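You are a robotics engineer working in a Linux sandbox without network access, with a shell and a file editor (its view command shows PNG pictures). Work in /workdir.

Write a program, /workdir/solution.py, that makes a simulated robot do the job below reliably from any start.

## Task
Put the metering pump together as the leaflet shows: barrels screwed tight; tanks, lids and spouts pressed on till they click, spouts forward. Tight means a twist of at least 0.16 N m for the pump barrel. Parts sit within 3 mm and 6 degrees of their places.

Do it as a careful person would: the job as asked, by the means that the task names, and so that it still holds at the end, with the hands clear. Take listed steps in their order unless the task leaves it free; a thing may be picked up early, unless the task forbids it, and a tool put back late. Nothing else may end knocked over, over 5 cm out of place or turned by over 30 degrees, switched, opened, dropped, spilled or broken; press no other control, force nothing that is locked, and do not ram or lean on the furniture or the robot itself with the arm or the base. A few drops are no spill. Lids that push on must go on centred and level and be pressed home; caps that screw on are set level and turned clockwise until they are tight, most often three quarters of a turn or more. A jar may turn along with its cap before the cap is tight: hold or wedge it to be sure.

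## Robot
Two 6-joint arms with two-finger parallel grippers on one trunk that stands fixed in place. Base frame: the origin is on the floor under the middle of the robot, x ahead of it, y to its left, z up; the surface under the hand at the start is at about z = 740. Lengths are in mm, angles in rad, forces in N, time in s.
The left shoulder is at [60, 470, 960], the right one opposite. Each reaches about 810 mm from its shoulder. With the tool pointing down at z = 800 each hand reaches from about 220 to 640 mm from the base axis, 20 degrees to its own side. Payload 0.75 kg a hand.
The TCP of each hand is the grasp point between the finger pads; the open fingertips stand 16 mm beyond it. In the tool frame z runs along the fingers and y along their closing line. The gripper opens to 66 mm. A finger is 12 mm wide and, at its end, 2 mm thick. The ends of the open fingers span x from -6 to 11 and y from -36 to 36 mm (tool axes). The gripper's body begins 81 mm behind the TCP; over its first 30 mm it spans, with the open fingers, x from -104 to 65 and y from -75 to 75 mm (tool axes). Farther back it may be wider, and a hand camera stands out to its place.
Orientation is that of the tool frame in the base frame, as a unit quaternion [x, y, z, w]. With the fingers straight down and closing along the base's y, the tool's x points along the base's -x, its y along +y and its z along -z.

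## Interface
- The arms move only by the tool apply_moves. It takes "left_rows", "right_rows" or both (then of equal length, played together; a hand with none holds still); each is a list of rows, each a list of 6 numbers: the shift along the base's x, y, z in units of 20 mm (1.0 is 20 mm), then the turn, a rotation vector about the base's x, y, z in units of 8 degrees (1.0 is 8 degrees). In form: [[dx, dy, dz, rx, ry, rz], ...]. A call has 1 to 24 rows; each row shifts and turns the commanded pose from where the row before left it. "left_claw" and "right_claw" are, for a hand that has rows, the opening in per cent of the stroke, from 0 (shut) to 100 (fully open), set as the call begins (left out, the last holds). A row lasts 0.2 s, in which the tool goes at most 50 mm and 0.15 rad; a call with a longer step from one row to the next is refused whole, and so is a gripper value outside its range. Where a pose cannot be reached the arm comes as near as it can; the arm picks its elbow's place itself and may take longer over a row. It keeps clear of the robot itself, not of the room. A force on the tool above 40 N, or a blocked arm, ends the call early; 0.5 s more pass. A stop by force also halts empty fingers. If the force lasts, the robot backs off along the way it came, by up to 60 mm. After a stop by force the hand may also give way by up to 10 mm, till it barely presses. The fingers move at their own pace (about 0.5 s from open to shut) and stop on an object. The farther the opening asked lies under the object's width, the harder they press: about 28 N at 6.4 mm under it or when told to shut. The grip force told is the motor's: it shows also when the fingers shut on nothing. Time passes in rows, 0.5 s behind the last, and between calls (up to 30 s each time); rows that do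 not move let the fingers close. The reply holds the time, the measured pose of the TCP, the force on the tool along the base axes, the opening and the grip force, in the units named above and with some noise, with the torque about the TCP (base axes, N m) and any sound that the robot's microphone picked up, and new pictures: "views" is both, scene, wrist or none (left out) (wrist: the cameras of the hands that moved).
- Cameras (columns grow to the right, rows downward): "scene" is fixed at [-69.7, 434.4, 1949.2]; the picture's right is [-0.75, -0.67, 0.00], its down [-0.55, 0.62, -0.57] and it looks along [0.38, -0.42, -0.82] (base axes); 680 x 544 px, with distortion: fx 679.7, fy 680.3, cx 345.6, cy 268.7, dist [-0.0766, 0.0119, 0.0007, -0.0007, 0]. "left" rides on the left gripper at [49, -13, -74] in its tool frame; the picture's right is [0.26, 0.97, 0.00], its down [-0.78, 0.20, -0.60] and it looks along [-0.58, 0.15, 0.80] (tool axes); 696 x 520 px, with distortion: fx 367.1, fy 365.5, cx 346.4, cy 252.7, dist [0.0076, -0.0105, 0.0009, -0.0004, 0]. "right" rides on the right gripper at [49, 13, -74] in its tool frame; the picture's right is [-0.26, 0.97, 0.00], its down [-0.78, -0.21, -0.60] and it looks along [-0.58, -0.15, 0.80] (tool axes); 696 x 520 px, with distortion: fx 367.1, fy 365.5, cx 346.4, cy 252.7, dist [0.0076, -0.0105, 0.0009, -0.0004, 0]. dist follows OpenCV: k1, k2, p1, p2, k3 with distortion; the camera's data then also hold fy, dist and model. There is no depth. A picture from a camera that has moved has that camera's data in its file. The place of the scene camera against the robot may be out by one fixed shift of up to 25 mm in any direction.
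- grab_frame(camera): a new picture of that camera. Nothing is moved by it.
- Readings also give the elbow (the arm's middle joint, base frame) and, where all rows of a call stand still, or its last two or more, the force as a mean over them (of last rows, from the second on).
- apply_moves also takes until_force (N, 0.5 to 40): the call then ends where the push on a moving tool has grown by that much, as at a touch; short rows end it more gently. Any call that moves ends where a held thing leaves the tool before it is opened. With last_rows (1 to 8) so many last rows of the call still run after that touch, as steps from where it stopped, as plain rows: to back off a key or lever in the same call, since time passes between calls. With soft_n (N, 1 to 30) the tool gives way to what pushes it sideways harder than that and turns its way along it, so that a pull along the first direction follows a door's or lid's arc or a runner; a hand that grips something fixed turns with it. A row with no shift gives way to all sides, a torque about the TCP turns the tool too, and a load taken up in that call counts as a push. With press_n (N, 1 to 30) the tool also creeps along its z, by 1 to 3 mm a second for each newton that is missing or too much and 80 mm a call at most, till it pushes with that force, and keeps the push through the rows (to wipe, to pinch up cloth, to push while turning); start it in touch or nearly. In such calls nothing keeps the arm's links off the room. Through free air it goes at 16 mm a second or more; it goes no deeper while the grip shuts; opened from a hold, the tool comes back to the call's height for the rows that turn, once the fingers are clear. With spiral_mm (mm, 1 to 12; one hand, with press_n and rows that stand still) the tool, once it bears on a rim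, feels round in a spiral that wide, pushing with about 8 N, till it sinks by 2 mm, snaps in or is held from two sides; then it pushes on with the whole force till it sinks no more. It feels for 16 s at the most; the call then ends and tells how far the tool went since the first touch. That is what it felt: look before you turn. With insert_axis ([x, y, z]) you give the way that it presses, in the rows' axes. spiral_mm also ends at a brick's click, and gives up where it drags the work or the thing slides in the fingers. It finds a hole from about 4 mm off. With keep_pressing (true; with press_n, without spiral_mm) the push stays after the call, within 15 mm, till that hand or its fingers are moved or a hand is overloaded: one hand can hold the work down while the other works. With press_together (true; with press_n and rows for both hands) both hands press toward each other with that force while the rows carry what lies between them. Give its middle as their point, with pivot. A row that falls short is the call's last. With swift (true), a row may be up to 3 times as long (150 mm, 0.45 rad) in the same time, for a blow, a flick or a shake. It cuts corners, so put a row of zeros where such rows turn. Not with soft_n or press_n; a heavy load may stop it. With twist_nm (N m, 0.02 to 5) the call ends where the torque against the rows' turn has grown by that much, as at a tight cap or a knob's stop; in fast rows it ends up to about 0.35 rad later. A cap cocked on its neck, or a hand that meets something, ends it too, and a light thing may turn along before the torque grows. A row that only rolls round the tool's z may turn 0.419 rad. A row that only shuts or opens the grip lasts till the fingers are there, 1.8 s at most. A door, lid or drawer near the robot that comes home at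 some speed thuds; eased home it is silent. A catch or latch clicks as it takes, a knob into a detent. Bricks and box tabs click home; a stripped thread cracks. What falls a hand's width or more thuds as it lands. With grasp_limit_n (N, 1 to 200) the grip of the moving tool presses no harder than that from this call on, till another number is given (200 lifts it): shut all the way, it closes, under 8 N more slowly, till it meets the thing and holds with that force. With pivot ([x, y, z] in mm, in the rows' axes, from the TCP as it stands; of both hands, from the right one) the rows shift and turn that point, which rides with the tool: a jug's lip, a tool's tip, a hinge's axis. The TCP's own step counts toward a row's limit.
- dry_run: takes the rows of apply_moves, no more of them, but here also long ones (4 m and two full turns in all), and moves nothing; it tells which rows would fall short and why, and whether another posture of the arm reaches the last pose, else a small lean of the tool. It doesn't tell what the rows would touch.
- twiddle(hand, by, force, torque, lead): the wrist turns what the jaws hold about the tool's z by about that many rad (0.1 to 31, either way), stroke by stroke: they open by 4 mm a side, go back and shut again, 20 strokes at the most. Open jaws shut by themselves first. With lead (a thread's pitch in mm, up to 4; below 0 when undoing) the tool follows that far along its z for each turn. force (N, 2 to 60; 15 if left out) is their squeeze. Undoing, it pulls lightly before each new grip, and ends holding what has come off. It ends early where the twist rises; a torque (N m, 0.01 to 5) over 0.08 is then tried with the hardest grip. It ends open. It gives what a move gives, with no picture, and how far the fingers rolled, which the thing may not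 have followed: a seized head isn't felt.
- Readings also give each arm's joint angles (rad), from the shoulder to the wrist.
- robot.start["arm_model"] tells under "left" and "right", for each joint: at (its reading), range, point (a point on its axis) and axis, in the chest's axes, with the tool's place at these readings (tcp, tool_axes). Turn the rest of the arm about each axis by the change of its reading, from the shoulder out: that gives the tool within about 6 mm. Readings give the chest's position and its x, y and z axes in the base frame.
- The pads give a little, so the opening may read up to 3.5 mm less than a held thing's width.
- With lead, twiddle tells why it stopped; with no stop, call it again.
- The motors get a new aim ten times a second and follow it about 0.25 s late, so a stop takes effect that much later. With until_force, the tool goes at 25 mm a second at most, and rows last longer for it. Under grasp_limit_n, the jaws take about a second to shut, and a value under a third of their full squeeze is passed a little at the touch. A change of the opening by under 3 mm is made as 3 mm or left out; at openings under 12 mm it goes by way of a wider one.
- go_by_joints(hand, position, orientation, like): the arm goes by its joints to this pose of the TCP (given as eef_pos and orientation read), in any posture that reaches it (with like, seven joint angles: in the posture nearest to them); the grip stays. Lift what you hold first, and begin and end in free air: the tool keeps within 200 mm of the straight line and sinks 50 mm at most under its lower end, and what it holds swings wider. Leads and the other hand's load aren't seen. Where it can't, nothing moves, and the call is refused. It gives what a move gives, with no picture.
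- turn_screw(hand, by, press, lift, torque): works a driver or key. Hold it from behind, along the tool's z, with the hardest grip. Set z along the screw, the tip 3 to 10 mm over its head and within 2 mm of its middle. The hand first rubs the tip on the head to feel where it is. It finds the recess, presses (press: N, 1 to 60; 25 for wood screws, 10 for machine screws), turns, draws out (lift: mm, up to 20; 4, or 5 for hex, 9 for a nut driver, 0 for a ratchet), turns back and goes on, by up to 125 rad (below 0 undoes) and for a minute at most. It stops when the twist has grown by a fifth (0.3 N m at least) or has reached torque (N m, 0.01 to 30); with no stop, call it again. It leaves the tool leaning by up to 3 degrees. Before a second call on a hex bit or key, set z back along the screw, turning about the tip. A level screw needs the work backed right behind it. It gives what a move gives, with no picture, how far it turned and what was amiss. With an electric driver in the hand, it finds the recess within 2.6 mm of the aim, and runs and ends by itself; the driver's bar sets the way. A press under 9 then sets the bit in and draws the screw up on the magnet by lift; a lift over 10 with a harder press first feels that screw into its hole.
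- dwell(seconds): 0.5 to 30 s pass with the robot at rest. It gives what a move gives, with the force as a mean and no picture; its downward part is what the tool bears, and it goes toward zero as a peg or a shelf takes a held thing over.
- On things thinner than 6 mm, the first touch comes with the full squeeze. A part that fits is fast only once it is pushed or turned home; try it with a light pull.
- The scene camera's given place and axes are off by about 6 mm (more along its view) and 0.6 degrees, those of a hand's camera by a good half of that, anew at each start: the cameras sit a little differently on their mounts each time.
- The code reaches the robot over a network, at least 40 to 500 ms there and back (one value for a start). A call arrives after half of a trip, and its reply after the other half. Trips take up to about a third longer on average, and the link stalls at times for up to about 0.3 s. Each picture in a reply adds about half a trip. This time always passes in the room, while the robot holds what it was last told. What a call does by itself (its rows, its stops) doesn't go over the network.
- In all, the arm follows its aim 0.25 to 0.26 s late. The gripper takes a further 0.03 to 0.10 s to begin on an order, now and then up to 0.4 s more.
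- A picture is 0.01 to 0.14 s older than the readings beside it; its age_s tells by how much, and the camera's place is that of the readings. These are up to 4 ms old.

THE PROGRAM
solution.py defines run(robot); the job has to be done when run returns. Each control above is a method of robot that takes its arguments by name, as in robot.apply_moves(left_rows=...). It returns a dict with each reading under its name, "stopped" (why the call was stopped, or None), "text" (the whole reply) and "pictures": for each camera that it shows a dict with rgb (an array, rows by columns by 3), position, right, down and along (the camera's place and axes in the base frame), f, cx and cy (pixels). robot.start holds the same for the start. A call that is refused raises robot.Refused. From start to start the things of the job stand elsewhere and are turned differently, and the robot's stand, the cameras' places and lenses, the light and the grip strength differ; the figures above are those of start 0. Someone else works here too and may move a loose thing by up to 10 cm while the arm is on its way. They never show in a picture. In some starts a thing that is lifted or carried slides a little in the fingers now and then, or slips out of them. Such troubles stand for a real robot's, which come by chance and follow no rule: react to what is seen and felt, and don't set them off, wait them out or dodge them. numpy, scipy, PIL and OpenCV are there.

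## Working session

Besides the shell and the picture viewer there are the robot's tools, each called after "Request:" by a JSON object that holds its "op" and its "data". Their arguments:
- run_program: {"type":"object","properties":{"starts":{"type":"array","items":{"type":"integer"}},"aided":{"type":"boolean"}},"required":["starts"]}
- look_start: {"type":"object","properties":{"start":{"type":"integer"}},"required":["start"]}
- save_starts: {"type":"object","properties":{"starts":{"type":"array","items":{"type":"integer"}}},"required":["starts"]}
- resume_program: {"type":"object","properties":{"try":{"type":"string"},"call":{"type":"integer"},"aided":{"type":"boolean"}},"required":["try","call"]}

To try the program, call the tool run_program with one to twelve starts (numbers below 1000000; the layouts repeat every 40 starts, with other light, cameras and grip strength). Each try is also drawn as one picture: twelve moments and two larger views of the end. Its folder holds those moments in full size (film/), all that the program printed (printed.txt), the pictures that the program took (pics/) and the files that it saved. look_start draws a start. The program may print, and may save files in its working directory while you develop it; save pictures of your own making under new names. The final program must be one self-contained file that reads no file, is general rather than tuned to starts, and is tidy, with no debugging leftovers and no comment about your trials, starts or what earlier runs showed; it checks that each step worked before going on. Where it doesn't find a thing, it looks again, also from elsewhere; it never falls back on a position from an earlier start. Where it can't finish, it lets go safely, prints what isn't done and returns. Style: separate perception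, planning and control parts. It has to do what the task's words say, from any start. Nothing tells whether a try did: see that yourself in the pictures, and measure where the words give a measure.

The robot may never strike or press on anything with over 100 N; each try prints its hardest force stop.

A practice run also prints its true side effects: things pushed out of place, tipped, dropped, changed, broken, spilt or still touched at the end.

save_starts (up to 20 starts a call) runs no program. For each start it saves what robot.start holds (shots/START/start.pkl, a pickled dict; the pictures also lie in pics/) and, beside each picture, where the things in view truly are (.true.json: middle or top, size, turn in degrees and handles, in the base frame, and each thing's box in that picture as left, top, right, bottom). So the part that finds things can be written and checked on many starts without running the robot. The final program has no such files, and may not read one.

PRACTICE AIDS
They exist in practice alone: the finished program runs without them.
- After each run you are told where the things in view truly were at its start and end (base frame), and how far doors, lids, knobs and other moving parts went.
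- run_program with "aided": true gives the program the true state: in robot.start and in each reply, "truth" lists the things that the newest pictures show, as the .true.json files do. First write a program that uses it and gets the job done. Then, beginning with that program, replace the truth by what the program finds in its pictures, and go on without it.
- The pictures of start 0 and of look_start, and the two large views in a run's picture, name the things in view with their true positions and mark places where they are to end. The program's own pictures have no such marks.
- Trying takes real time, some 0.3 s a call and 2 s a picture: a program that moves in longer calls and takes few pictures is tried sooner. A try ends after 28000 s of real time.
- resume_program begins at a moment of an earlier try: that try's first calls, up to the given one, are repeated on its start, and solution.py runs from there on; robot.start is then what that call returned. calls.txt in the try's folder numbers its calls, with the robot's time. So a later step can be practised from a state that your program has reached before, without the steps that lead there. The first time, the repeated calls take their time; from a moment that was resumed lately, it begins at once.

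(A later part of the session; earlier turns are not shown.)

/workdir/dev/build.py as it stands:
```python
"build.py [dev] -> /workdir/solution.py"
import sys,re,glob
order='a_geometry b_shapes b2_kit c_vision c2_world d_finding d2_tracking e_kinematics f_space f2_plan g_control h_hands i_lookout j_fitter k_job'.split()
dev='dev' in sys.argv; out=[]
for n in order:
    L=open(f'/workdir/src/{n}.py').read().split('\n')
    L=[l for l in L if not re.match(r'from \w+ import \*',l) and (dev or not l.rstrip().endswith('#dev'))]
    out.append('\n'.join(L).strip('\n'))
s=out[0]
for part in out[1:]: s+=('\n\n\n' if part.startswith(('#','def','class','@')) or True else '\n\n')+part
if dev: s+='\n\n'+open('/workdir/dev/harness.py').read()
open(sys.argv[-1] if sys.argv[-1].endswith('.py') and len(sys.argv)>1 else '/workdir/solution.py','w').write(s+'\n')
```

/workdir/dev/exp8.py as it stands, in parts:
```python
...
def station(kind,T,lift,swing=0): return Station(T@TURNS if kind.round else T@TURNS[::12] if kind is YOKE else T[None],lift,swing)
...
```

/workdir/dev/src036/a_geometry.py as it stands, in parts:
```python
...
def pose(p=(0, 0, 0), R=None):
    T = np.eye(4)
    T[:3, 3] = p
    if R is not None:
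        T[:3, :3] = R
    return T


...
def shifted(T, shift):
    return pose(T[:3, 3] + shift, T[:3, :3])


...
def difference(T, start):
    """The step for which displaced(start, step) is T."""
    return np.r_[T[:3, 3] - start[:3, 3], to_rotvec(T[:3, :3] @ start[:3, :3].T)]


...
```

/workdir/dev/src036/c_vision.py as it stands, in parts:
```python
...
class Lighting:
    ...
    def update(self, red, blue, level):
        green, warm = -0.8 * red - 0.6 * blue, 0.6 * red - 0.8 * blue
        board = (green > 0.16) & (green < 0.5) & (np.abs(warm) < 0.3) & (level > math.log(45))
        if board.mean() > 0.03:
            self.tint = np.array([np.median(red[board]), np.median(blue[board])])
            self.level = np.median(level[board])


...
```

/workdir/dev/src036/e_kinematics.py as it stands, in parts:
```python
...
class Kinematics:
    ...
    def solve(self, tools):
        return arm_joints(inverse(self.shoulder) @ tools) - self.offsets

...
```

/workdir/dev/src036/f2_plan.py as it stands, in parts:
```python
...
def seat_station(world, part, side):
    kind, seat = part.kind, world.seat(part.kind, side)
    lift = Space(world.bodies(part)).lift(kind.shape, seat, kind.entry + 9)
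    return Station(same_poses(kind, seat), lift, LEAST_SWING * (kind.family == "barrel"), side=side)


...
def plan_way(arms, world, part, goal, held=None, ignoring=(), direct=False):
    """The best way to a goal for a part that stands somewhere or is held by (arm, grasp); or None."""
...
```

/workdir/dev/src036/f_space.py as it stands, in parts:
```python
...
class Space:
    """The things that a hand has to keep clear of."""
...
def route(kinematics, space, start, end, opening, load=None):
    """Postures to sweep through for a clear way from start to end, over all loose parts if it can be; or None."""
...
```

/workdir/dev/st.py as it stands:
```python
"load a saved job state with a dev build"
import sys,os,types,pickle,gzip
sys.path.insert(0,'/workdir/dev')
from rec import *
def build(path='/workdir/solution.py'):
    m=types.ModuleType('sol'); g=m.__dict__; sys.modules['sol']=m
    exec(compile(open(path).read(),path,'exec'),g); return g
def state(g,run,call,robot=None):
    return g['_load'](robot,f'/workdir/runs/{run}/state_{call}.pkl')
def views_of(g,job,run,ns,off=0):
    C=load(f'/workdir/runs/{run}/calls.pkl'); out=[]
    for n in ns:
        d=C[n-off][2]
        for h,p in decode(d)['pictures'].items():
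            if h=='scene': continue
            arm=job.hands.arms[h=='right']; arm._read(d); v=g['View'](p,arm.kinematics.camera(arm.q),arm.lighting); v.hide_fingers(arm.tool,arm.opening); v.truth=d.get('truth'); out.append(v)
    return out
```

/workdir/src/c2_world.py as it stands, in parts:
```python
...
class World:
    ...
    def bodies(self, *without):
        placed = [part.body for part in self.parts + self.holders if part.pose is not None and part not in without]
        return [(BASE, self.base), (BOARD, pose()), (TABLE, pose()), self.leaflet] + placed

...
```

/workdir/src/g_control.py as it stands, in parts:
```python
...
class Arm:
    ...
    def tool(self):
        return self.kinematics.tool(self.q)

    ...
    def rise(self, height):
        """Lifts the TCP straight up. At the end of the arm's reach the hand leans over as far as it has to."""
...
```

```bash
cd /workdir; python - <<'EOF'
import glob,re
for f in sorted(glob.glob('runs/0[23][0-9]_start*/log.txt')):
    if int(f[5:8])<27: continue
    cur=''; L=open(f).read().split('\n')
    for i,l in enumerate(L):
        if '=====' in l: cur=l
        if 'missed' in l and 'barrel' in cur:
            prev=[x for x in L[i-7:i] if 'lower' in x or 'held' in x or 'TRUTH' in x]
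            print(f[5:17],l.strip()); 
            for p in prev[-3:]: print('      ',p[:170])
EOF
```

```text
029_start18/ [262]    missed [-1.28 -1.07  9.17]
       [261]     lower 7.7 [ 1.1  -0.46 10.8 ] [1.9 3.1 7.9] 
       [262]       TRUTH pump barrel [-18, -45, 65] foot 36.0 tilt 1 yaw 96
       [262]    held 0.64 56 [-0.08  0.38  0.05  0.67 -0.01  0.  ] | moved 0.64 56 [-0.03  0.39  0.03  0.67 -0.05  0.01]
029_start38/ [304]    missed [0.26 0.88 9.62]
       [303]     lower 6.6 [0.49 0.46 9.31] [-16.5  -9.5   7. ] 
       [304]       TRUTH pump barrel [-18, -44, 68] foot 39.0 tilt 2 yaw 24
       [304]    held 0.81 74 [-0.2   0.17  0.08  0.64  0.78 -0.  ] | moved 0.83 75 [-0.1   0.08  0.08  0.49  0.57 -0.05]
030_start43/ [129]    missed [-0.68 -0.39  9.24]
       [128]     lower 3.5 [-0.09  0.52 10.18] [3.2 2.2 5.9] 
       [129]       TRUTH pump barrel [-19, -45, 66] foot 37.0 tilt 0 yaw -63
       [129]    held 0.65 69 [-0.02 -0.41  0.06 -0.26 -0.05 -0.  ] | moved 0.68 73 [-0.28 -0.77  0.23 -0.38  0.05 -0.05]
030_start44/ [285]    missed [0.92 0.07 9.85]
       [284]     lower 6.4 [ 1.07 -0.28  9.8 ] [-1.6  3.3  6.8] 
       [285]       TRUTH pump barrel [-17, 44, 68] foot 39.0 tilt 1 yaw 42
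       [285]    held 0.79 69 [ 0.17  0.66  0.3   0.51 -0.11  0.  ] | moved 0.78 68 [ 0.22  0.78  0.28  0.58 -0.14  0.03]
030_start44/ [297]    missed [ 0.78 -0.09  9.79]
       [295]     lower 7.8 [ 0.46 -0.37  9.93] [-6.2  3.7  5.4] 
       [296]     lower 5.8 [ 0.58 -0.38  9.85] [-8.7  5.6  7.4] 
       [297]    held 0.81 70 [ 0.09  0.28  0.11  0.28 -0.06  0.  ] | moved 0.81 70 [ 0.11  0.36  0.03  0.7  -0.2  -0.03]
030_start44/ [306]    missed [ 0.21 -0.42  9.6 ]
       [304]     lower 6.7 [-0.16 -0.69  9.88] [-6.4  3.7  4.8] 
       [305]     lower 4.7 [ 0.16 -1.1   9.4 ] [-10.    5.4   7.1] 
       [306]    held 0.8 69 [ 0.26  0.63  0.13  0.67 -0.35  0.  ] | moved 0.79 70 [ 0.25  0.6   0.16  0.43 -0.28 -0.08]
030_start44/ [314]    missed [ 1.07 -0.05 10.03]
       [312]     lower 8.6 [ 0.82  0.66 10.57] [-6.7  2.6  4.3] 
       [313]     lower 6.6 [ 0.66 -0.03 10.14] [-12.8   5.3   7.5] 
       [314]    held 0.77 68 [ 0.02  0.04  0.02 -0.03 -0.01  0.  ] | moved 0.81 71 [ 0.01  0.01  0.05 -0.3   0.07 -0.03]
030_start44/ [323]    missed [ 1.22 -0.42 10.32]
       [321]     lower 7.4 [ 1.5  -0.34 10.71] [-7.9  4.8  5.6] 
       [322]     lower 5.4 [ 1.55 -0.36 10.62] [-8.9  5.7  7.9] 
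       [323]    held 0.79 70 [ 0.    0.01  0.09 -0.09 -0.01  0.  ] | moved 0.8 71 [ 0.02  0.03  0.07  0.   -0.04  0.02]
030_start49/ [166]    missed [ 0.03 -0.12  5.01]
       [165]     lower 4.2 [-0.57  2.03 11.67] [-7.  -4.2  6.6] 
       [166]       TRUTH pump barrel [-18, 45, 64] foot 35.0 tilt 0 yaw 57
       [166]    held 0.76 88 [ 0.12  0.05 -0.33  0.21 -0.27 -0.01] | moved 0.77 89 [ 0.08  0.01 -0.31  0.22 -0.27  0.04]
030_start49/ [307]    missed [ 1.19  2.6  12.06]
       [306]     lower 8.0 [ 0.5   1.35 12.21] [-4.7 -3.   7.4] 
       [307]       TRUTH pump barrel [-17, -43, 70] foot 41.0 tilt 2 yaw -133
       [307]    held 0.78 95 [ 0.37  1.13  0.04  1.47 -0.36  0.02] | moved 0.78 96 [ 0.41  1.15 -0.02  1.41 -0.33  0.12]
030_start49/ [321]    missed [ 1.49  1.25 10.29]
       [320]     lower 7.3 [ 0.9   0.83 10.8 ] [-0.3  0.6  6.7] 
       [321]       TRUTH pump barrel [-17, -44, 69] foot 40.0 tilt 0 yaw -134
       [321]    held 0.75 85 [ 0.59  1.4  -0.01  1.69 -0.56  0.02] | moved 0.75 85 [ 0.62  1.43 -0.03  1.7  -0.57 -0.05]
030_start49/ [335]    missed [0.54 0.19 9.46]
       [334]     lower 4.5 [2.35 1.92 9.46] [2.9 3.3 7.2] 
       [335]       TRUTH pump barrel [-17, -43, 68] foot 38.0 tilt 3 yaw -135
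       [335]    held 0.77 84 [-1.32 -1.74  0.45 -2.16  1.47  0.02] | moved 0.77 84 [-1.35 -1.77  0.47 -2.17  1.49  0.05]
032_start49/ [111]    missed [ 0.67 -0.94 10.08]
       [110]     lower 3.9 [ 1.81 -1.58 10.51] [ 2.8 -3.9  6. ] 
       [111]       TRUTH pump barrel [-17, 44, 69] foot 39.0 tilt 1 yaw 44
       [111]    held 0.78 103 [-1.17  0.39  0.08  0.47  1.77 -0.01] | moved 0.78 104 [-1.15  0.39  0.05  0.49  1.81  0.02]
032_start50/ [326]    missed [0.75 0.12 9.87]
       [325]     lower 5.8 [0.81 0.35 9.88] [-2.5 -1.1  6.8] 
       [326]       TRUTH pump barrel [-18, -45, 69] foot 39.0 tilt 1 yaw -13
       [326]    held 0.84 72 [ 0.24 -0.19  0.13 -0.05 -0.17 -0.01] | moved 0.85 72 [ 0.24 -0.2   0.15  0.03 -0.04 -0.01]
032_start53/ [326]    missed [0.51 0.86 9.67]
       [325]     lower 3.5 [0.66 0.9  9.78] [-10.5  -9.4   7.6] 
       [326]       TRUTH pump barrel [-18, -44, 68] foot 39.0 tilt 1 yaw 84
       [326]    held 0.82 77 [-0.08  0.2  -0.1   0.26  0.2   0.01] | moved 0.82 78 [-0.05  0.14 -0.11  0.12  0.09  0.03]
032_start53/ [341]    missed [ 1.01  0.93 10.11]
       [339]     lower 8.3 [ 1.01  0.72 10.  ] [-13.6 -10.5   7.1] 
       [340]     lower 6.3 [0.98 0.84 9.89] [-15.4 -12.2   7.3] 
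       [341]    held 0.83 74 [-0.01 -0.13  0.05 -0.15  0.05 -0.  ] | moved 0.83 74 [-0.05 -0.05  0.07  0.05  0.2  -0.01]
032_start53/ [356]    missed [ 0.7   1.38 10.17]
       [354]     lower 4.8 [-0.12  1.61 10.73] [-5.1 -3.6  5.1] 
       [355]     lower 2.8 [-0.09  1.87 10.47] [-5.6 -5.6  6.5] 
       [356]    held 0.74 69 [ 0.8  -0.5   0.06 -0.72 -1.27  0.01] | moved 0.76 71 [ 0.93 -0.75  0.05 -1.25 -1.61 -0.  ]
032_start53/ [364]    missed [ 1.01  0.81 10.11]
       [362]     lower 6.4 [ 1.17  0.68 10.28] [-9.4 -6.2  4.3] 
       [363]     lower 4.4 [1.   0.96 9.97] [-13.3  -8.7   7. ] 
       [364]    held 0.78 73 [-0.06 -0.17  0.11 -0.19  0.19 -0.  ] | moved 0.78 73 [-0.07 -0.16  0.11 -0.15  0.23 -0.  ]
032_start62/ [120]    missed [ 0.43 -0.72  9.7 ]
       [119]     lower 5.9 [ 0.6  -1.07  9.67] [0.1 0.9 6.9] 
       [120]       TRUTH pump barrel [-17, 44, 68] foot 39.0 tilt 1 yaw -75
       [120]    held 0.77 92 [-0.59  0.51  0.01  0.55  0.96  0.03] | moved 0.79 97 [-0.58  0.49 -0.01  0.51  0.94  0.07]
033_start118 [324]    missed [0.09 0.77 9.53]
       [323]     lower 5.5 [0.   0.76 9.59] [-8.9 -5.7  6.5] 
       [324]       TRUTH pump barrel [-18, -44, 68] foot 39.0 tilt 1 yaw 21
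       [324]    held 0.74 66 [ 0.31 -0.51 -0.07 -0.66  0.4   0.  ] | moved 0.77 69 [ 0.39 -0.57 -0.07 -0.7   0.36  0.18]
033_start118 [338]    missed [0.48 0.82 9.79]
       [336]     lower 8.6 [ 0.49  0.8  10.02] [-13.5  -6.9   3.5] 
       [337]     lower 6.6 [ 0.55  0.92 10.02] [-13.1  -8.5   6.7] 
       [338]    held 0.71 65 [-0.07 -0.04  0.06 -0.12  0.1   0.01] | moved 0.73 66 [ 0.1  -0.17  0.   -0.53 -0.48  0.05]
033_start118 [352]    missed [-0.22  0.85  9.48]
       [350]     lower 7.8 [-0.84  0.89  9.46] [-14.8  -8.1   5.3] 
       [351]     lower 5.8 [-0.7   0.9   9.37] [-16.8  -9.7   7.4] 
       [352]    held 0.78 69 [ 0.2  -0.17  0.06 -0.24 -0.29 -0.01] | moved 0.78 70 [ 0.18 -0.15  0.07 -0.16 -0.17 -0.  ]
033_start118 [366]    missed [ 1.26  1.27 10.73]
       [365]     lower 6.7 [ 1.63  1.   10.99] [-7.4 -4.4  6.7] 
       [366]       TRUTH pump barrel [-17, -44, 70] foot 40.0 tilt 1 yaw 20
       [366]    held 0.73 66 [-0.07  0.04  0.    0.04  0.1   0.  ] | moved 0.73 66 [ 0.11 -0.08 -0.06 -0.36 -0.48  0.02]
033_start119 [122]    missed [ 1.05 -0.88 10.27]
       [121]     lower 5.7 [ 1.87 -1.42 10.47] [ 3.5 -3.5  7.1] 
       [122]       TRUTH pump barrel [-16, 44, 69] foot 39.0 tilt 1 yaw -16
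       [122]    held 0.7 85 [-1.24  0.47  0.2   0.49  1.33  0.  ] | moved 0.7 85 [-1.31  0.5   0.23  0.51  1.36  0.  ]
033_start121 [128]    missed [-0.3   0.1   5.37]
       [127]     lower 5.5 [ 0.71 -1.37 10.03] [ 2.9 -4.8  7.7] 
       [128]       TRUTH pump barrel [-18, 45, 64] foot 35.0 tilt 0 yaw 76
       [128]    held 0.66 73 [-0.1   0.03 -2.49 -0.11 -0.3   0.  ] | moved 0.66 74 [-0.23  0.09 -2.42 -0.09 -0.27 -0.  ]
033_start121 [141]    missed [ 0.38 -0.45  9.96]
       [140]     lower 6.5 [ 0.46 -0.53  9.9 ] [ 3.2 -5.1  7.3] 
       [141]       TRUTH pump barrel [-17, 44, 68] foot 39.0 tilt 1 yaw 75
       [141]    held 0.65 75 [-0.22  0.19 -2.52  0.14 -0.15 -0.  ] | moved 0.64 74 [-0.29  0.22 -2.49  0.15 -0.14 -0.01]
036_start110 [111]    missed [-0.81 -1.7   5.91]
       [110]     lower 3.3 [-1.07 -3.4   9.23] [-13.1 -16.6   6.7] 
       [111]       TRUTH pump barrel [-18, -45, 64] foot 35.0 tilt 0 yaw -90
       [111]    held 0.67 66 [-0.03  0.82 -3.25  0.12 -0.35 -0.07] | moved 0.72 72 [ 0.53  1.9  -3.82  0.63 -0.4  -0.03]
```

```bash
cd /workdir; cat > dev/t_129b.py <<'EOF'
import sys; sys.path.insert(0,'/workdir/dev')
from st import *
g=build(); globals().update({k:v for k,v in g.items() if not k.startswith('__')})
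np.set_printoptions(precision=3,suppress=True,linewidth=160)
job=state(g,'036_start129',779); h=job.hands; w=job.world; a=h.arm; k=a.kinematics
def follow(path,**o):
    print('follow',len(path),path[-1],difference(k.tool(path[-1]),a.tool)*[1,1,1,57,57,57]); a.q=path[-1]
a.follow=follow
print(a.q); a.rise(18); a.rise(9); a.rise(15)
held=a,h.grasp
way=plan_way(h.arms,w,h.part,seat_station(w,h.part,0),held); print(way and way.cost)
if way:
    v=way.visits[1]; print(v.station.side, v.pose[:3,3])
    print(route(k,Space(w.bodies()),a.q,k.solve(shifted(v.tool,Z*40)),a.opening,h.load))
EOF
timeout 500 python dev/t_129b.py; cat dev/t_126.py; timeout 500 python dev/t_126.py | tail
```

```text
[-0.732  1.035  0.473 -0.447  1.113  0.661]
follow 4 [-0.73   0.935  0.632 -0.483  0.996  0.721] [ 0.     0.    18.    -2.981 -2.636  0.   ]
follow 2 [-0.73   0.936  0.6   -0.475  1.024  0.706] [-0.  0.  9.  0. -0. -0.]
follow 4 [-0.73   0.944  0.535 -0.463  1.077  0.68 ] [-0.  0. 15. -0.  0.  0.]
3.485873651243943
None [107. 192.   0.]
[array([-0.461,  0.917,  0.538, -0.181,  1.203,  0.174]), array([-0.461,  0.971,  0.837, -0.209,  0.853,  0.23 ])]
import sys; sys.path.insert(0,'/workdir/dev')
from st import *
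g=build(); globals().update({k:v for k,v in g.items() if not k.startswith('__')})
np.set_printoptions(precision=2,suppress=True,linewidth=160)
job=state(g,'035_start126',441); h=job.hands; w=job.world
h.grasp=replace(h.grasp,graze=6.0)
way=plan_way(h.arms,w,h.part,seat_station(w,h.part,-1),(h.arm,h.grasp))
print(way and [(v.arm.hand,v.pose[:3,3],round(tilt_of(v.pose),2)) for v in way.visits],way and way.cost)
h.taken=job.visit or way.visits[0]; print(h.visit_back().pose)
job=state(g,'035_start126',427); print(job._choose()[1].cost)
# re-press plans with the yoke on
import glob,re
for d in sorted(glob.glob('/workdir/runs/033_*'))+['/workdir/runs/030_start48','/workdir/runs/030_start49']:
    n=[int(m[1]) for l in open(d+'/log.txt') if (m:=re.match(r'\[(\d+)\] ===== spout',l))][0]
    ns=sorted(int(x.split('_')[-1][:-4]) for x in glob.glob(d+'/state_*'))
    job=state(g,d.split('/')[-1],max(k for k in ns if k<=n)); w=job.world
    w.loosen(move(w.base,[-18,0,135])); o=[]
    for p in [p for p in w.parts if p.shaken]:
        way=plan_way(job.hands.arms,w,p,seat_station(w,p,SIDES[p.kind.colour]))
        o.append((p.kind.name,way and (len(way.visits),way.visits[0].arm.hand,round(way.cost,1))))
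    print(d[-8:],o,flush=True)
start114 [('blue lid', (2, 'left', np.float64(1.0))), ('red lid', (2, 'right', np.float64(0.2)))]
start115 [('blue lid', (2, 'left', np.float64(0.8))), ('red lid', (2, 'left', np.float64(0.3)))]
start116 [('blue lid', (2, 'left', np.float64(1.2))), ('red lid', (2, 'right', np.float64(0.3)))]
start117 [('blue lid', (2, 'left', np.float64(0.8))), ('red lid', (2, 'left', np.float64(0.3)))]
start118 [('blue lid', (2, 'right', np.float64(0.9))), ('red lid', (2, 'right', np.float64(0.2)))]
start119 [('blue lid', (2, 'right', np.float64(0.9))), ('red lid', (2, 'right', np.float64(0.2)))]
start120 [('blue lid', (2, 'right', np.float64(0.9))), ('red lid', (2, 'right', np.float64(0.2)))]
start121 [('blue lid', (2, 'right', np.float64(0.9))), ('red lid', (2, 'right', np.float64(0.2)))]
_start48 [('blue lid', (2, 'left', np.float64(4.0))), ('red lid', (2, 'right', np.float64(1.1)))]
_start49 [('blue lid', (2, 'left', np.float64(1.5))), ('red lid', (2, 'right', np.float64(0.5)))]
```

```bash
cd /workdir; grep -n -E "=====|TROUBLE" runs/036_start129/log.txt | cut -c1-200 | head -30; grep -n -B14 -m1 "TROUBLE.*reach" runs/036_start129/log.txt | cut -c1-200
```

```text
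36:[89] ===== blue barrel 1 0.8 [('left', 30, 32.5, [-21, 172, 0]), ('left', 30, 32.5, [-18, 45, 30])]
131:[230] ===== red barrel -1 0.7 [('right', 30, 28.5, [179, -339, -1]), ('right', 30, 28.5, [-18, -44, 29])]
217:[361] ===== strainer 1 3.5 [('right', 0, 12, [-31, -346, 0]), ('right', 0, 12, [-117, -64, 0]), ('left', 40, 12, [-117, -64, 0]), ('left', 40, 12, [51, 45, 29])]
238:[385] ===== strainer 1 1.5 [('left', 40, 12, [-117, -64, 0]), ('left', 40, 12, [51, 45, 29])]
274:[426] ===== strainer -1 1.3 [('right', 20, 12, [-42, -166, 0]), ('right', 20, 12, [51, -44, 29])]
313:[470] ===== resin tank 1 1.0 [('left', 40, 56, [145, 172, 0]), ('left', 40, 56, [52, 44, 29])]
358:[523] ===== hardener tank -1 0.6 [('right', 30, 44, [57, -263, 0]), ('right', 30, 44, [52, -44, 29])]
403:[571] ===== blue lid 1 2.2 [('left', 40, 57.6, [170, 373, 0]), ('left', 40, 57.6, [52, 44, 118])]
436:[605] ===== red lid -1 1.3 [('right', 30, 45.6, [94, -332, 0]), ('right', 30, 45.6, [52, -45, 119])]
471:[643] ===== blue piston 1 1.0 [('right', 30, 12, [-65, -199, 0]), ('right', 30, 12, [-17, 44, 40])]
519:[692] ===== red piston -1 0.1 [('right', 10, 12, [-65, -259, 0]), ('right', 10, 12, [-17, -44, 40])]
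557:[734] ===== yoke 0 1.9 [('left', 42, 34, [42, 361, 0]), ('left', 42, 34, [-17, 0, 114])]
608:[779] TROUBLE a place is out of the left arm's reach
610:[779] TROUBLE a place is out of the left arm's reach
612:[779] TROUBLE a place is out of the left arm's reach
614:[779] TROUBLE a place is out of the left arm's reach
616:[779] TROUBLE a place is out of the left arm's reach
618:[779] TROUBLE a place is out of the left arm's reach
620:[779] TROUBLE a place is out of the left arm's reach
622:[779] TROUBLE a place is out of the left arm's reach
624:[779] TROUBLE a place is out of the left arm's reach
626:[779] TROUBLE a place is out of the left arm's reach
628:[779] TROUBLE a place is out of the left arm's reach
630:[779] TROUBLE a place is out of the left arm's reach
632:[779] TROUBLE a place is out of the left arm's reach
634:[779] TROUBLE a place is out of the left arm's reach
636:[779] TROUBLE a place is out of the left arm's reach
638:[779] TROUBLE a place is out of the left arm's reach
640:[779] TROUBLE a place is out of the left arm's reach
642:[779] TROUBLE a place is out of the left arm's reach
594-[768]    base 0.95 15 [ 0.1   0.13  0.    0.   -0.   -0.  ]
595-[768]    refit blue piston 0.0 0.0 0 False [0. 0. 0. 0. 0. 0.]
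596-[768]    refit red piston 0.58 0.66 18 True [-0.12  0.02 -0.02 -0.01 -0.06  0.  ]
597-[768]    missed [ 0.53 -2.51 14.  ]
598-[771]     settle [-1.75  2.17 -8.11] [ 0.72  0.51 -0.16]
599-[772]     settle [ 0.44 -0.01  1.35] [ 0.47  0.04 -0.1 ]
600-[773]     settle [ 0.64 -1.54 -1.37] [ 0.43  0.11 -0.08]
601-[774]     settle [-0.29  1.67 -6.91] [ 1.    0.62 -0.21]
602-[775]     settle [-0.3   1.54 -5.62] [ 0.9   0.71 -0.  ]
603-[776]     lower 11.9 [ 0.08  1.4  13.17] [ 18.6 -15.4  -1.8] 
604-[777]     lower 9.9 [ 0.01  1.25 12.26] [ 19.2 -15.1  -0.8] 
605-[778]     lower 4.9 [ 0.53  0.16 12.44] [ 17.9 -14.7   2.2] 
606-[779]       TRUTH yoke [-17, -1, 147] foot 119.0 tilt 9 yaw -89
607-[779]    held 0.16 33 [ 0.46 -1.26 -1.05 -2.88 -0.76 -0.59] | moved 0.54 105 [  4.05  -7.67  -1.48 -13.19  -5.52   1.34]
608:[779] TROUBLE a place is out of the left arm's reach
```

```bash
cd /workdir; python dev/build.py; awk 'length>120' solution.py; grep -nE "#dev|trace\(|truth" solution.py; python -m pyflakes solution.py 2>&1 | head; python -c "import solution"; wc -l solution.py; cp solution.py dev/sol037.py
```

```text
49:    angle = math.atan2(math.hypot(*sine), (R.trace() - 1) / 2)
python3.13: No module named pyflakes
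2559 solution.py
```

Request:
{"op": "run_program", "data": {"starts": [138,139,140,141,142,143,144,145,146,147,148,149], "aided": false}}

```text
start 138: the program ran to its end; ended at 1909 s after 942 calls; force stops 0; side effects: none; picture: runs/037_start138/film.png
truly, at the start (base frame, mm): strainer middle [430.0, -341.0, 767.0], turned 43.0 degrees; piston middle [370.0, -300.0, 795.0], turned 90.0 degrees; strainer middle [638.0, -422.0, 767.0], turned -31.0 degrees; piston middle [370.0, -360.0, 795.0], turned 90.0 degrees; yoke middle [447.0, 263.0, 770.0], turned -110.0 degrees; resin tank middle [539.0, 114.0, 797.0], turned 118.0 degrees; tank lid middle [546.0, 251.0, 759.0], turned 61.0 degrees; pump barrel middle [405.0, 111.0, 779.0], turned 32.0 degrees; spout middle [364.0, 270.0, 785.0], turned -90.0 degrees; hardener tank middle [495.0, -405.0, 797.0], turned 173.0 degrees; tank lid middle [509.0, -319.0, 759.0], turned 1.0 degrees; pump barrel middle [432.0, -246.0, 779.0], turned 66.0 degrees; spout middle [364.0, 200.0, 785.0], turned -90.0 degrees; pump base middle [435.0, -100.0, 770.0], turned -90.0 degrees; green carrying board middle [470.0, -100.0, 751.0], turned -90.0 degrees
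truly, at the end (base frame, mm): piston middle [417.0, -55.0, 836.0], turned 104.0 degrees; piston middle [417.0, -145.0, 836.0], turned 120.0 degrees; yoke middle [418.0, -100.0, 885.0], turned 90.0 degrees; resin tank middle [487.0, -55.0, 828.0], turned 134.0 degrees; tank lid middle [487.0, -55.0, 878.0], turned 164.0 degrees; pump barrel middle [417.0, -55.0, 809.0], turned 92.0 degrees; spout middle [346.0, -80.0, 815.0], turned -89.0 degrees; hardener tank middle [487.0, -145.0, 828.0], turned -158.0 degrees; tank lid middle [487.0, -145.0, 878.0], turned 32.0 degrees; pump barrel middle [417.0, -145.0, 809.0], turned 96.0 degrees; spout middle [346.0, -121.0, 815.0], turned -88.0 degrees; teal t-shirt middle [707.0, 568.0, 786.0], its own corners (two of the hem, then the upper outer ends) [[712.0, 596.0, 786.0], [614.0, 558.0, 741.0], [690.0, 594.0, 741.0], [780.0, 449.0, 741.0]], the middle of its top edge [695.0, 539.0, 747.0], 12% lying open
Setback: the blue lid is no longer where it was.
The metering pump is assembled.

start 139: the program ran to its end; ended at 2420 s after 1117 calls; force stops 0; side effects: none; picture: runs/037_start139/film.png
truly, at the start (base frame, mm): strainer middle [576.0, -286.0, 767.0], turned 27.0 degrees; piston middle [370.0, -100.0, 795.0], turned 90.0 degrees; strainer middle [483.0, -111.0, 767.0], turned -80.0 degrees; piston middle [370.0, -160.0, 795.0], turned 90.0 degrees; yoke middle [467.0, 478.0, 770.0], turned -111.0 degrees; resin tank middle [560.0, 310.0, 797.0], turned -90.0 degrees; tank lid middle [601.0, 438.0, 759.0], turned 66.0 degrees; pump barrel middle [441.0, 270.0, 779.0], turned 17.0 degrees; spout middle [640.0, 370.0, 785.0], turned 101.0 degrees; hardener tank middle [398.0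, -46.0, 797.0], turned -97.0 degrees; tank lid middle [587.0, -46.0, 759.0], turned 72.0 degrees; pump barrel middle [501.0, -60.0, 779.0], turned -146.0 degrees; spout middle [404.0, 480.0, 785.0], turned -174.0 degrees; pump base middle [435.0, 100.0, 770.0], turned -90.0 degrees; green carrying board middle [470.0, 100.0, 751.0], turned -90.0 degrees
truly, at the end (base frame, mm): piston middle [417.0, 144.0, 836.0], turned 119.0 degrees; piston middle [417.0, 54.0, 836.0], turned 150.0 degrees; yoke middle [417.0, 100.0, 885.0], turned -90.0 degrees; resin tank middle [487.0, 145.0, 828.0], turned -121.0 degrees; tank lid middle [487.0, 145.0, 878.0], turned 22.0 degrees; pump barrel middle [417.0, 145.0, 809.0], turned 16.0 degrees; spout middle [346.0, 120.0, 815.0], turned -90.0 degrees; hardener tank middle [487.0, 55.0, 828.0], turned -81.0 degrees; tank lid middle [487.0, 55.0, 878.0], turned 87.0 degrees; pump barrel middle [417.0, 55.0, 809.0], turned -148.0 degrees; spout middle [346.0, 79.0, 815.0], turned -90.0 degrees
Setback: the spout does not point forward.
Setback: the fingers did not shut on the spout.
Setback: the spout is no longer where it was.
The metering pump is assembled.

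start 140: the program ran to its end; ended at 1714 s after 912 calls; force stops 0; side effects: none; picture: runs/037_start140/film.png
truly, at the start (base frame, mm): strainer middle [600.0, -399.0, 767.0], turned -77.0 degrees; piston middle [420.0, -250.0, 795.0], turned 90.0 degrees; strainer middle [527.0, -419.0, 767.0], turned -85.0 degrees; piston middle [420.0, -310.0, 795.0], turned 90.0 degrees; yoke middle [513.0, 235.0, 770.0], turned 102.0 degrees; resin tank middle [624.0, 131.0, 797.0], turned -137.0 degrees; tank lid middle [670.0, 272.0, 759.0], turned -7.0 degrees; pump barrel middle [484.0, -194.0, 779.0], turned 0.0 degrees; spout middle [405.0, 325.0, 785.0], turned -155.0 degrees; hardener tank middle [620.0, -213.0, 797.0], turned -175.0 degrees; tank lid middle [539.0, -259.0, 759.0], turned 80.0 degrees; pump barrel middle [478.0, -413.0, 779.0], turned -115.0 degrees; spout middle [563.0, 346.0, 785.0], turned 135.0 degrees; pump base middle [485.0, -50.0, 770.0], turned -90.0 degrees; green carrying board middle [520.0, -50.0, 751.0], turned -90.0 degrees
truly, at the end (base frame, mm): piston middle [467.0, -5.0, 836.0], turned 60.0 degrees; piston middle [467.0, -95.0, 836.0], turned 105.0 degrees; yoke middle [467.0, -51.0, 885.0], turned 90.0 degrees; resin tank middle [537.0, -5.0, 828.0], turned -151.0 degrees; tank lid middle [537.0, -5.0, 878.0], turned -67.0 degrees; pump barrel middle [467.0, -5.0, 809.0], turned 75.0 degrees; spout middle [396.0, -71.0, 815.0], turned -90.0 degrees; hardener tank middle [537.0, -95.0, 828.0], turned -176.0 degrees; tank lid middle [537.0, -95.0, 878.0], turned 65.0 degrees; pump barrel middle [467.0, -95.0, 809.0], turned -70.0 degrees; spout middle [396.0, -30.0, 815.0], turned -90.0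 degrees
The metering pump is assembled.

start 141: the program ran to its end; ended at 2033 s after 927 calls; force stops 0; side effects: none; picture: runs/037_start141/film.png
truly, at the start (base frame, mm): strainer middle [472.0, -193.0, 767.0], turned -121.0 degrees; piston middle [420.0, -200.0, 795.0], turned 90.0 degrees; strainer middle [449.0, -283.0, 767.0], turned 54.0 degrees; piston middle [420.0, -260.0, 795.0], turned 90.0 degrees; yoke middle [485.0, 316.0, 770.0], turned 96.0 degrees; resin tank middle [625.0, 197.0, 797.0], turned 2.0 degrees; tank lid middle [603.0, 279.0, 759.0], turned -95.0 degrees; pump barrel middle [479.0, 175.0, 779.0], turned 167.0 degrees; spout middle [570.0, 397.0, 785.0], turned 145.0 degrees; hardener tank middle [617.0, -151.0, 797.0], turned 76.0 degrees; tank lid middle [640.0, -310.0, 759.0], turned -33.0 degrees; pump barrel middle [484.0, -370.0, 779.0], turned -54.0 degrees; spout middle [685.0, 356.0, 785.0], turned 61.0 degrees; pump base middle [485.0, 0.0, 770.0], turned -90.0 degrees; green carrying board middle [520.0, 0.0, 751.0], turned -90.0 degrees
truly, at the end (base frame, mm): piston middle [467.0, 45.0, 836.0], turned 151.0 degrees; piston middle [467.0, -45.0, 836.0], turned 104.0 degrees; yoke middle [468.0, 0.0, 885.0], turned 90.0 degrees; resin tank middle [537.0, 45.0, 828.0], turned -15.0 degrees; tank lid middle [537.0, 45.0, 878.0], turned -155.0 degrees; pump barrel middle [467.0, 45.0, 809.0], turned 166.0 degrees; spout middle [396.0, -21.0, 815.0], turned -88.0 degrees; hardener tank middle [537.0, -45.0, 828.0], turned 91.0 degrees; tank lid middle [537.0, -45.0, 878.0], turned -3.0 degrees; pump barrel middle [467.0, -45.0, 809.0], turned 5.0 degrees; spout middle [396.0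, 21.0, 815.0], turned -90.0 degrees
The metering pump is assembled.

start 142: the program ran to its end; ended at 1776 s after 903 calls; force stops 1, the hardest at 40 N; side effects: none; picture: runs/037_start142/film.png
truly, at the start (base frame, mm): strainer middle [511.0, -198.0, 767.0], turned 121.0 degrees; piston middle [470.0, -250.0, 795.0], turned 90.0 degrees; strainer middle [538.0, -241.0, 767.0], turned -63.0 degrees; piston middle [470.0, -310.0, 795.0], turned 90.0 degrees; yoke middle [658.0, 248.0, 770.0], turned 30.0 degrees; resin tank middle [696.0, 154.0, 797.0], turned -20.0 degrees; tank lid middle [465.0, 191.0, 759.0], turned 0.0 degrees; pump barrel middle [591.0, 138.0, 779.0], turned -60.0 degrees; spout middle [539.0, 337.0, 785.0], turned -127.0 degrees; hardener tank middle [614.0, -226.0, 797.0], turned 159.0 degrees; tank lid middle [720.0, -304.0, 759.0], turned -90.0 degrees; pump barrel middle [596.0, -310.0, 779.0], turned -59.0 degrees; spout middle [547.0, 242.0, 785.0], turned 164.0 degrees; pump base middle [535.0, -50.0, 770.0], turned -90.0 degrees
truly, at the end (base frame, mm): piston middle [517.0, -5.0, 836.0], turned 166.0 degrees; piston middle [516.0, -95.0, 836.0], turned 105.0 degrees; yoke middle [517.0, -51.0, 885.0], turned 90.0 degrees; resin tank middle [587.0, -5.0, 828.0], turned -6.0 degrees; tank lid middle [587.0, -5.0, 878.0], turned -91.0 degrees; pump barrel middle [517.0, -5.0, 809.0], turned -75.0 degrees; spout middle [445.0, -70.0, 815.0], turned -90.0 degrees; hardener tank middle [586.0, -95.0, 828.0], turned -173.0 degrees; tank lid middle [586.0, -95.0, 878.0], turned -75.0 degrees; pump barrel middle [516.0, -95.0, 809.0], turned -15.0 degrees; spout middle [446.0, -29.0, 815.0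], turned -90.0 degrees
The metering pump is assembled.

start 143: the program ran to its end; ended at 2081 s after 906 calls; force stops 0; side effects: none; picture: runs/037_start143/film.png
truly, at the start (base frame, mm): strainer middle [705.0, -204.0, 757.0], turned -145.0 degrees; piston middle [420.0, -150.0, 795.0], turned 90.0 degrees; strainer middle [519.0, -344.0, 767.0], turned -152.0 degrees; piston middle [420.0, -210.0, 795.0], turned 90.0 degrees; yoke middle [500.0, 368.0, 770.0], turned -96.0 degrees; resin tank middle [577.0, 243.0, 797.0], turned -89.0 degrees; tank lid middle [667.0, 400.0, 759.0], turned -17.0 degrees; pump barrel middle [444.0, 264.0, 779.0], turned 12.0 degrees; spout middle [643.0, 301.0, 785.0], turned 77.0 degrees; hardener tank middle [675.0, -302.0, 797.0], turned 109.0 degrees; tank lid middle [648.0, -129.0, 759.0], turned 139.0 degrees; pump barrel middle [518.0, -114.0, 779.0], turned 50.0 degrees; spout middle [580.0, 443.0, 785.0], turned -148.0 degrees; pump base middle [485.0, 50.0, 770.0], turned -90.0 degrees; green carrying board middle [520.0, 50.0, 751.0], turned -90.0 degrees
truly, at the end (base frame, mm): piston middle [468.0, 95.0, 836.0], turned -166.0 degrees; piston middle [468.0, 5.0, 836.0], turned 149.0 degrees; yoke middle [468.0, 49.0, 885.0], turned -90.0 degrees; resin tank middle [538.0, 95.0, 828.0], turned -104.0 degrees; tank lid middle [538.0, 95.0, 878.0], turned 13.0 degrees; pump barrel middle [468.0, 95.0, 809.0], turned 13.0 degrees; spout middle [397.0, 70.0, 815.0], turned -90.0 degrees; hardener tank middle [538.0, 5.0, 828.0], turned 153.0 degrees; tank lid middle [538.0, 5.0, 878.0], turned 169.0 degrees; pump barrel middle [468.0, 5.0, 809.0], turned 65.0 degrees; spout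 middle [397.0, 30.0, 815.0], turned -90.0 degrees
The metering pump is assembled.

start 144: the program ran to its end; ended at 1731 s after 925 calls; force stops 0; side effects: none; picture: runs/037_start144/film.png
truly, at the start (base frame, mm): strainer middle [408.0, -206.0, 767.0], turned 75.0 degrees; piston middle [320.0, -50.0, 795.0], turned 90.0 degrees; strainer middle [529.0, -128.0, 767.0], turned 7.0 degrees; piston middle [320.0, -110.0, 795.0], turned 90.0 degrees; yoke middle [531.0, 541.0, 770.0], turned 21.0 degrees; resin tank middle [306.0, 325.0, 797.0], turned -97.0 degrees; tank lid middle [571.0, 375.0, 759.0], turned 70.0 degrees; pump barrel middle [381.0, 331.0, 779.0], turned -10.0 degrees; spout middle [479.0, 378.0, 785.0], turned -74.0 degrees; hardener tank middle [552.0, -7.0, 797.0], turned -120.0 degrees; tank lid middle [468.0, -224.0, 759.0], turned -59.0 degrees; pump barrel middle [422.0, -82.0, 779.0], turned 126.0 degrees; spout middle [426.0, 454.0, 785.0], turned 79.0 degrees; pump base middle [385.0, 150.0, 770.0], turned -90.0 degrees; green carrying board middle [420.0, 150.0, 751.0], turned -90.0 degrees; pump leaflet middle [754.0, 235.0, 873.0], turned -96.0 degrees
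truly, at the end (base frame, mm): piston middle [367.0, 195.0, 836.0], turned 104.0 degrees; piston middle [367.0, 105.0, 836.0], turned 121.0 degrees; yoke middle [368.0, 151.0, 885.0], turned -90.0 degrees; resin tank middle [437.0, 195.0, 828.0], turned -97.0 degrees; tank lid middle [437.0, 195.0, 878.0], turned 41.0 degrees; pump barrel middle [367.0, 195.0, 809.0], turned -9.0 degrees; spout middle [296.0, 130.0, 815.0], turned -90.0 degrees; hardener tank middle [437.0, 105.0, 828.0], turned -120.0 degrees; tank lid middle [437.0, 105.0, 878.0], turned -134.0 degrees; pump barrel middle [367.0, 105.0, 809.0], turned -129.0 degrees; spout middle [296.0, 171.0, 815.0], turned -90.0 degrees
The metering pump is assembled.

start 145: the program ran to its end; ended at 2036 s after 908 calls; force stops 0; side effects: none; picture: runs/037_start145/film.png
truly, at the start (base frame, mm): strainer middle [633.0, -384.0, 767.0], turned 85.0 degrees; piston middle [370.0, -300.0, 795.0], turned 90.0 degrees; strainer middle [399.0, -477.0, 767.0], turned -152.0 degrees; piston middle [370.0, -360.0, 795.0], turned 90.0 degrees; yoke middle [450.0, 190.0, 770.0], turned -170.0 degrees; resin tank middle [616.0, 77.0, 797.0], turned 168.0 degrees; pump barrel middle [383.0, 110.0, 779.0], turned 166.0 degrees; spout middle [387.0, 273.0, 785.0], turned -96.0 degrees; hardener tank middle [593.0, -315.0, 797.0], turned -36.0 degrees; tank lid middle [589.0, -238.0, 759.0], turned -57.0 degrees; pump barrel middle [448.0, -336.0, 779.0], turned 123.0 degrees; spout middle [488.0, 113.0, 785.0], turned 22.0 degrees; pump base middle [435.0, -100.0, 770.0], turned -90.0 degrees; green carrying board middle [470.0, -100.0, 751.0], turned -90.0 degrees
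truly, at the end (base frame, mm): piston middle [417.0, -55.0, 836.0], turned 105.0 degrees; piston middle [417.0, -145.0, 836.0], turned 121.0 degrees; yoke middle [417.0, -100.0, 885.0], turned -90.0 degrees; resin tank middle [487.0, -55.0, 828.0], turned 166.0 degrees; tank lid middle [487.0, -55.0, 878.0], turned 92.0 degrees; pump barrel middle [417.0, -55.0, 809.0], turned -134.0 degrees; spout middle [346.0, -79.0, 815.0], turned -90.0 degrees; hardener tank middle [487.0, -145.0, 828.0], turned -21.0 degrees; tank lid middle [487.0, -145.0, 878.0], turned -45.0 degrees; pump barrel middle [417.0, -145.0, 809.0], turned 167.0 degrees; spout middle [346.0, -121.0, 815.0], turned -90.0 degrees; teal t-shirt middle [707.0, 568.0, 786.0], its own corners (two of the hem, then the upper outer ends) [[712.0, 596.0, 786.0], [614.0, 558.0, 741.0], [690.0, 594.0, 741.0], [780.0, 449.0, 741.0]], the middle of its top edge [695.0, 539.0, 747.0], 12% lying open
Setback: the spout has slid in the fingers.
The metering pump is assembled.

start 146: the program ran to its end; ended at 818 s after 386 calls; force stops 0; side effects: none; picture: runs/037_start146/film.png
truly, at the start (base frame, mm): strainer middle [490.0, -145.0, 767.0], turned 25.0 degrees; piston middle [370.0, -100.0, 795.0], turned 90.0 degrees; strainer middle [475.0, -287.0, 767.0], turned -123.0 degrees; piston middle [370.0, -160.0, 795.0], turned 90.0 degrees; yoke middle [513.0, 400.0, 770.0], turned 175.0 degrees; resin tank middle [507.0, 283.0, 797.0], turned 111.0 degrees; tank lid middle [619.0, 435.0, 759.0], turned -82.0 degrees; pump barrel middle [690.0, 288.0, 757.0], turned 89.0 degrees; spout middle [501.0, 501.0, 785.0], turned -112.0 degrees; hardener tank middle [426.0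, -275.0, 797.0], turned -177.0 degrees; tank lid middle [512.0, -230.0, 759.0], turned -152.0 degrees; pump barrel middle [518.0, -53.0, 779.0], turned 120.0 degrees; spout middle [389.0, 416.0, 785.0], turned 48.0 degrees; pump base middle [435.0, 100.0, 770.0], turned -90.0 degrees; green carrying board middle [470.0, 100.0, 751.0], turned -90.0 degrees
truly, at the end (base frame, mm): piston middle [370.0, -100.0, 795.0], turned 90.0 degrees; strainer middle [475.0, -287.0, 767.0], turned -123.0 degrees; yoke middle [513.0, 400.0, 770.0], turned 175.0 degrees; resin tank middle [507.0, 283.0, 797.0], turned 111.0 degrees; tank lid middle [619.0, 435.0, 759.0], turned -82.0 degrees; pump barrel middle [417.0, 145.0, 809.0], turned 36.0 degrees; spout middle [501.0, 501.0, 785.0], turned -112.0 degrees; hardener tank middle [426.0, -275.0, 797.0], turned -177.0 degrees; tank lid middle [512.0, -230.0, 759.0], turned -152.0 degrees; pump barrel middle [417.0, 55.0, 809.0], turned 150.0 degrees; spout middle [390.0, 416.0, 785.0], turned 48.0 degrees; pump base middle [435.0, 100.0, 770.0], turned -90.0 degrees; green carrying board middle [470.0, 100.0, 751.0], turned -90.0 degrees; pump leaflet middle [826.0, 68.0, 873.0], turned -88.0 degrees
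Setback: a place is out of the left arm's reach.
Setback: there is no clear way for the left arm.
Setback: there is no clear way for the left arm.
Setback: there is no clear way for the left arm.
Setback: there is no clear way for the left arm.
Setback: there is no clear way for the left arm.
Setback: there is no clear way for the left arm.
Setback: there is no clear way for the left arm.
Setback: there is no clear way for the left arm.
Setback: there is no clear way for the left arm.
Setback: there is no clear way for the left arm.
Setback: there is no clear way for the left arm.
Setback: there is no clear way for the left arm.
Setback: there is no clear way for the left arm.
Setback: there is no clear way for the left arm.
Setback: there is no clear way for the left arm.
Setback: there is no clear way for the left arm.
Setback: there is no clear way for the left arm.
Setback: there is no clear way for the left arm.
Setback: there is no clear way for the left arm.
Setback: there is no clear way for the left arm.
Setback: there is no clear way for the left arm.
Setback: there is no clear way for the left arm.
Setback: there is no clear way for the left arm.
Setback: there is no clear way for the left arm.
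Setback: there is no clear way for the left arm.
Setback: there is no clear way for the left arm.
Setback: there is no clear way for the left arm.
Setback: there is no clear way for the left arm.
Setback: there is no clear way for the left arm.
Setback: there is no clear way for the left arm.
Setback: there is no clear way for the left arm.
Setback: there is no clear way for the left arm.
Setback: there is no clear way for the left arm.
Setback: there is no clear way for the left arm.
Setback: there is no clear way for the left arm.
Giving up: there is no clear way for the left arm.
Setback: there is no clear way for the left arm.
Setback: there is no clear way for the left arm.
Setback: there is no clear way for the left arm.
Setback: there is no clear way for the left arm.
Not mounted: strainer, strainer, resin tank, hardener tank, blue lid, red lid, blue piston, red piston, yoke, spout, spout.

start 147: the program ran to its end; ended at 1735 s after 935 calls; force stops 0; side effects: none; picture: runs/037_start147/film.png
truly, at the start (base frame, mm): strainer middle [558.0, -270.0, 767.0], turned -58.0 degrees; piston middle [370.0, -100.0, 795.0], turned 90.0 degrees; strainer middle [342.0, -52.0, 767.0], turned 104.0 degrees; piston middle [370.0, -160.0, 795.0], turned 90.0 degrees; yoke middle [538.0, 478.0, 770.0], turned 179.0 degrees; resin tank middle [627.0, 276.0, 797.0], turned 8.0 degrees; tank lid middle [490.0, 399.0, 759.0], turned -161.0 degrees; pump barrel middle [525.0, 283.0, 779.0], turned 158.0 degrees; spout middle [432.0, 480.0, 785.0], turned -134.0 degrees; hardener tank middle [619.0, -213.0, 797.0], turned -92.0 degrees; tank lid middle [595.0, -70.0, 759.0], turned 68.0 degrees; pump barrel middle [493.0, -122.0, 779.0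], turned -22.0 degrees; spout middle [357.0, 394.0, 785.0], turned -30.0 degrees; pump base middle [435.0, 100.0, 770.0], turned -90.0 degrees; green carrying board middle [470.0, 100.0, 751.0], turned -90.0 degrees
truly, at the end (base frame, mm): piston middle [417.0, 145.0, 836.0], turned 134.0 degrees; piston middle [417.0, 55.0, 836.0], turned 163.0 degrees; yoke middle [416.0, 99.0, 885.0], turned 90.0 degrees; resin tank middle [487.0, 145.0, 828.0], turned -7.0 degrees; tank lid middle [487.0, 145.0, 878.0], turned 154.0 degrees; pump barrel middle [417.0, 145.0, 809.0], turned 157.0 degrees; spout middle [346.0, 79.0, 815.0], turned -88.0 degrees; hardener tank middle [487.0, 55.0, 828.0], turned -39.0 degrees; tank lid middle [487.0, 55.0, 878.0], turned 97.0 degrees; pump barrel middle [417.0, 55.0, 809.0], turned 24.0 degrees; spout middle [346.0, 121.0, 815.0], turned -91.0 degrees
Setback: the hardener tank has slid in the fingers.
The metering pump is assembled.

start 148: the program ran to its end; ended at 2394 s after 1084 calls; force stops 0; side effects: none; picture: runs/037_start148/film.png
truly, at the start (base frame, mm): strainer middle [427.0, -176.0, 767.0], turned -113.0 degrees; piston middle [370.0, -100.0, 795.0], turned 90.0 degrees; strainer middle [461.0, -176.0, 767.0], turned 164.0 degrees; piston middle [370.0, -160.0, 795.0], turned 90.0 degrees; yoke middle [463.0, 456.0, 770.0], turned -113.0 degrees; resin tank middle [528.0, 302.0, 797.0], turned -150.0 degrees; tank lid middle [582.0, 438.0, 759.0], turned -97.0 degrees; pump barrel middle [627.0, 283.0, 779.0], turned 39.0 degrees; spout middle [364.0, 470.0, 785.0], turned -90.0 degrees; hardener tank middle [433.0, -276.0, 797.0], turned -173.0 degrees; tank lid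 middle [594.0, -37.0, 759.0], turned -109.0 degrees; pump barrel middle [531.0, -229.0, 779.0], turned 104.0 degrees; spout middle [402.0, 356.0, 785.0], turned 129.0 degrees; pump base middle [435.0, 100.0, 770.0], turned -90.0 degrees; green carrying board middle [470.0, 100.0, 751.0], turned -90.0 degrees
truly, at the end (base frame, mm): piston middle [417.0, 145.0, 836.0], turned 119.0 degrees; piston middle [417.0, 55.0, 836.0], turned 59.0 degrees; yoke middle [416.0, 100.0, 885.0], turned -90.0 degrees; resin tank middle [487.0, 145.0, 828.0], turned -165.0 degrees; tank lid middle [487.0, 145.0, 878.0], turned -142.0 degrees; pump barrel middle [417.0, 145.0, 809.0], turned 107.0 degrees; spout middle [346.0, 121.0, 815.0], turned -91.0 degrees; hardener tank middle [487.0, 55.0, 828.0], turned 128.0 degrees; tank lid middle [487.0, 55.0, 878.0], turned -124.0 degrees; pump barrel middle [417.0, 55.0, 809.0], turned -166.0 degrees; spout middle [346.0, 80.0, 815.0], turned -91.0 degrees
Setback: the left arm was stopped (stopped in row 4 (left hand): the held thing left the tool; the commanded pose is now the measured one).
Setback: the blue barrel slipped out of the fingers.
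Setback: the left arm was stopped (out of reach).
Setback: the spout has slid in the fingers.
The metering pump is assembled.

start 149: the program ran to its end; ended at 1752 s after 894 calls; force stops 0; side effects: none; picture: runs/037_start149/film.png
truly, at the start (base frame, mm): strainer middle [607.0, -211.0, 767.0], turned 175.0 degrees; piston middle [420.0, -250.0, 795.0], turned 90.0 degrees; strainer middle [548.0, -206.0, 767.0], turned 83.0 degrees; piston middle [420.0, -310.0, 795.0], turned 90.0 degrees; yoke middle [520.0, 280.0, 770.0], turned -90.0 degrees; resin tank middle [632.0, 164.0, 797.0], turned 83.0 degrees; tank lid middle [610.0, 260.0, 759.0], turned 90.0 degrees; pump barrel middle [471.0, 127.0, 779.0], turned 143.0 degrees; spout middle [474.0, 262.0, 785.0], turned 174.0 degrees; hardener tank middle [489.0, -207.0, 797.0], turned 176.0 degrees; tank lid middle [527.0, -408.0, 759.0], turned 112.0 degrees; pump barrel middle [673.0, -280.0, 779.0], turned 107.0 degrees; spout middle [641.0, 356.0, 785.0], turned 166.0 degrees; pump base middle [485.0, -50.0, 770.0], turned -90.0 degrees; green carrying board middle [520.0, -50.0, 751.0], turned -90.0 degrees
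truly, at the end (base frame, mm): piston middle [467.0, -5.0, 836.0], turned 149.0 degrees; piston middle [467.0, -95.0, 836.0], turned 105.0 degrees; yoke middle [468.0, -51.0, 885.0], turned 90.0 degrees; resin tank middle [537.0, -5.0, 828.0], turned 54.0 degrees; tank lid middle [537.0, -5.0, 878.0], turned 15.0 degrees; pump barrel middle [467.0, -5.0, 809.0], turned 143.0 degrees; spout middle [396.0, -70.0, 815.0], turned -90.0 degrees; hardener tank middle [537.0, -95.0, 828.0], turned -154.0 degrees; tank lid middle [537.0, -95.0, 878.0], turned 172.0 degrees; pump barrel middle [467.0, -95.0, 809.0], turned 153.0 degrees; spout middle [396.0, -30.0, 815.0], turned -90.0 degrees
The metering pump is assembled.
```

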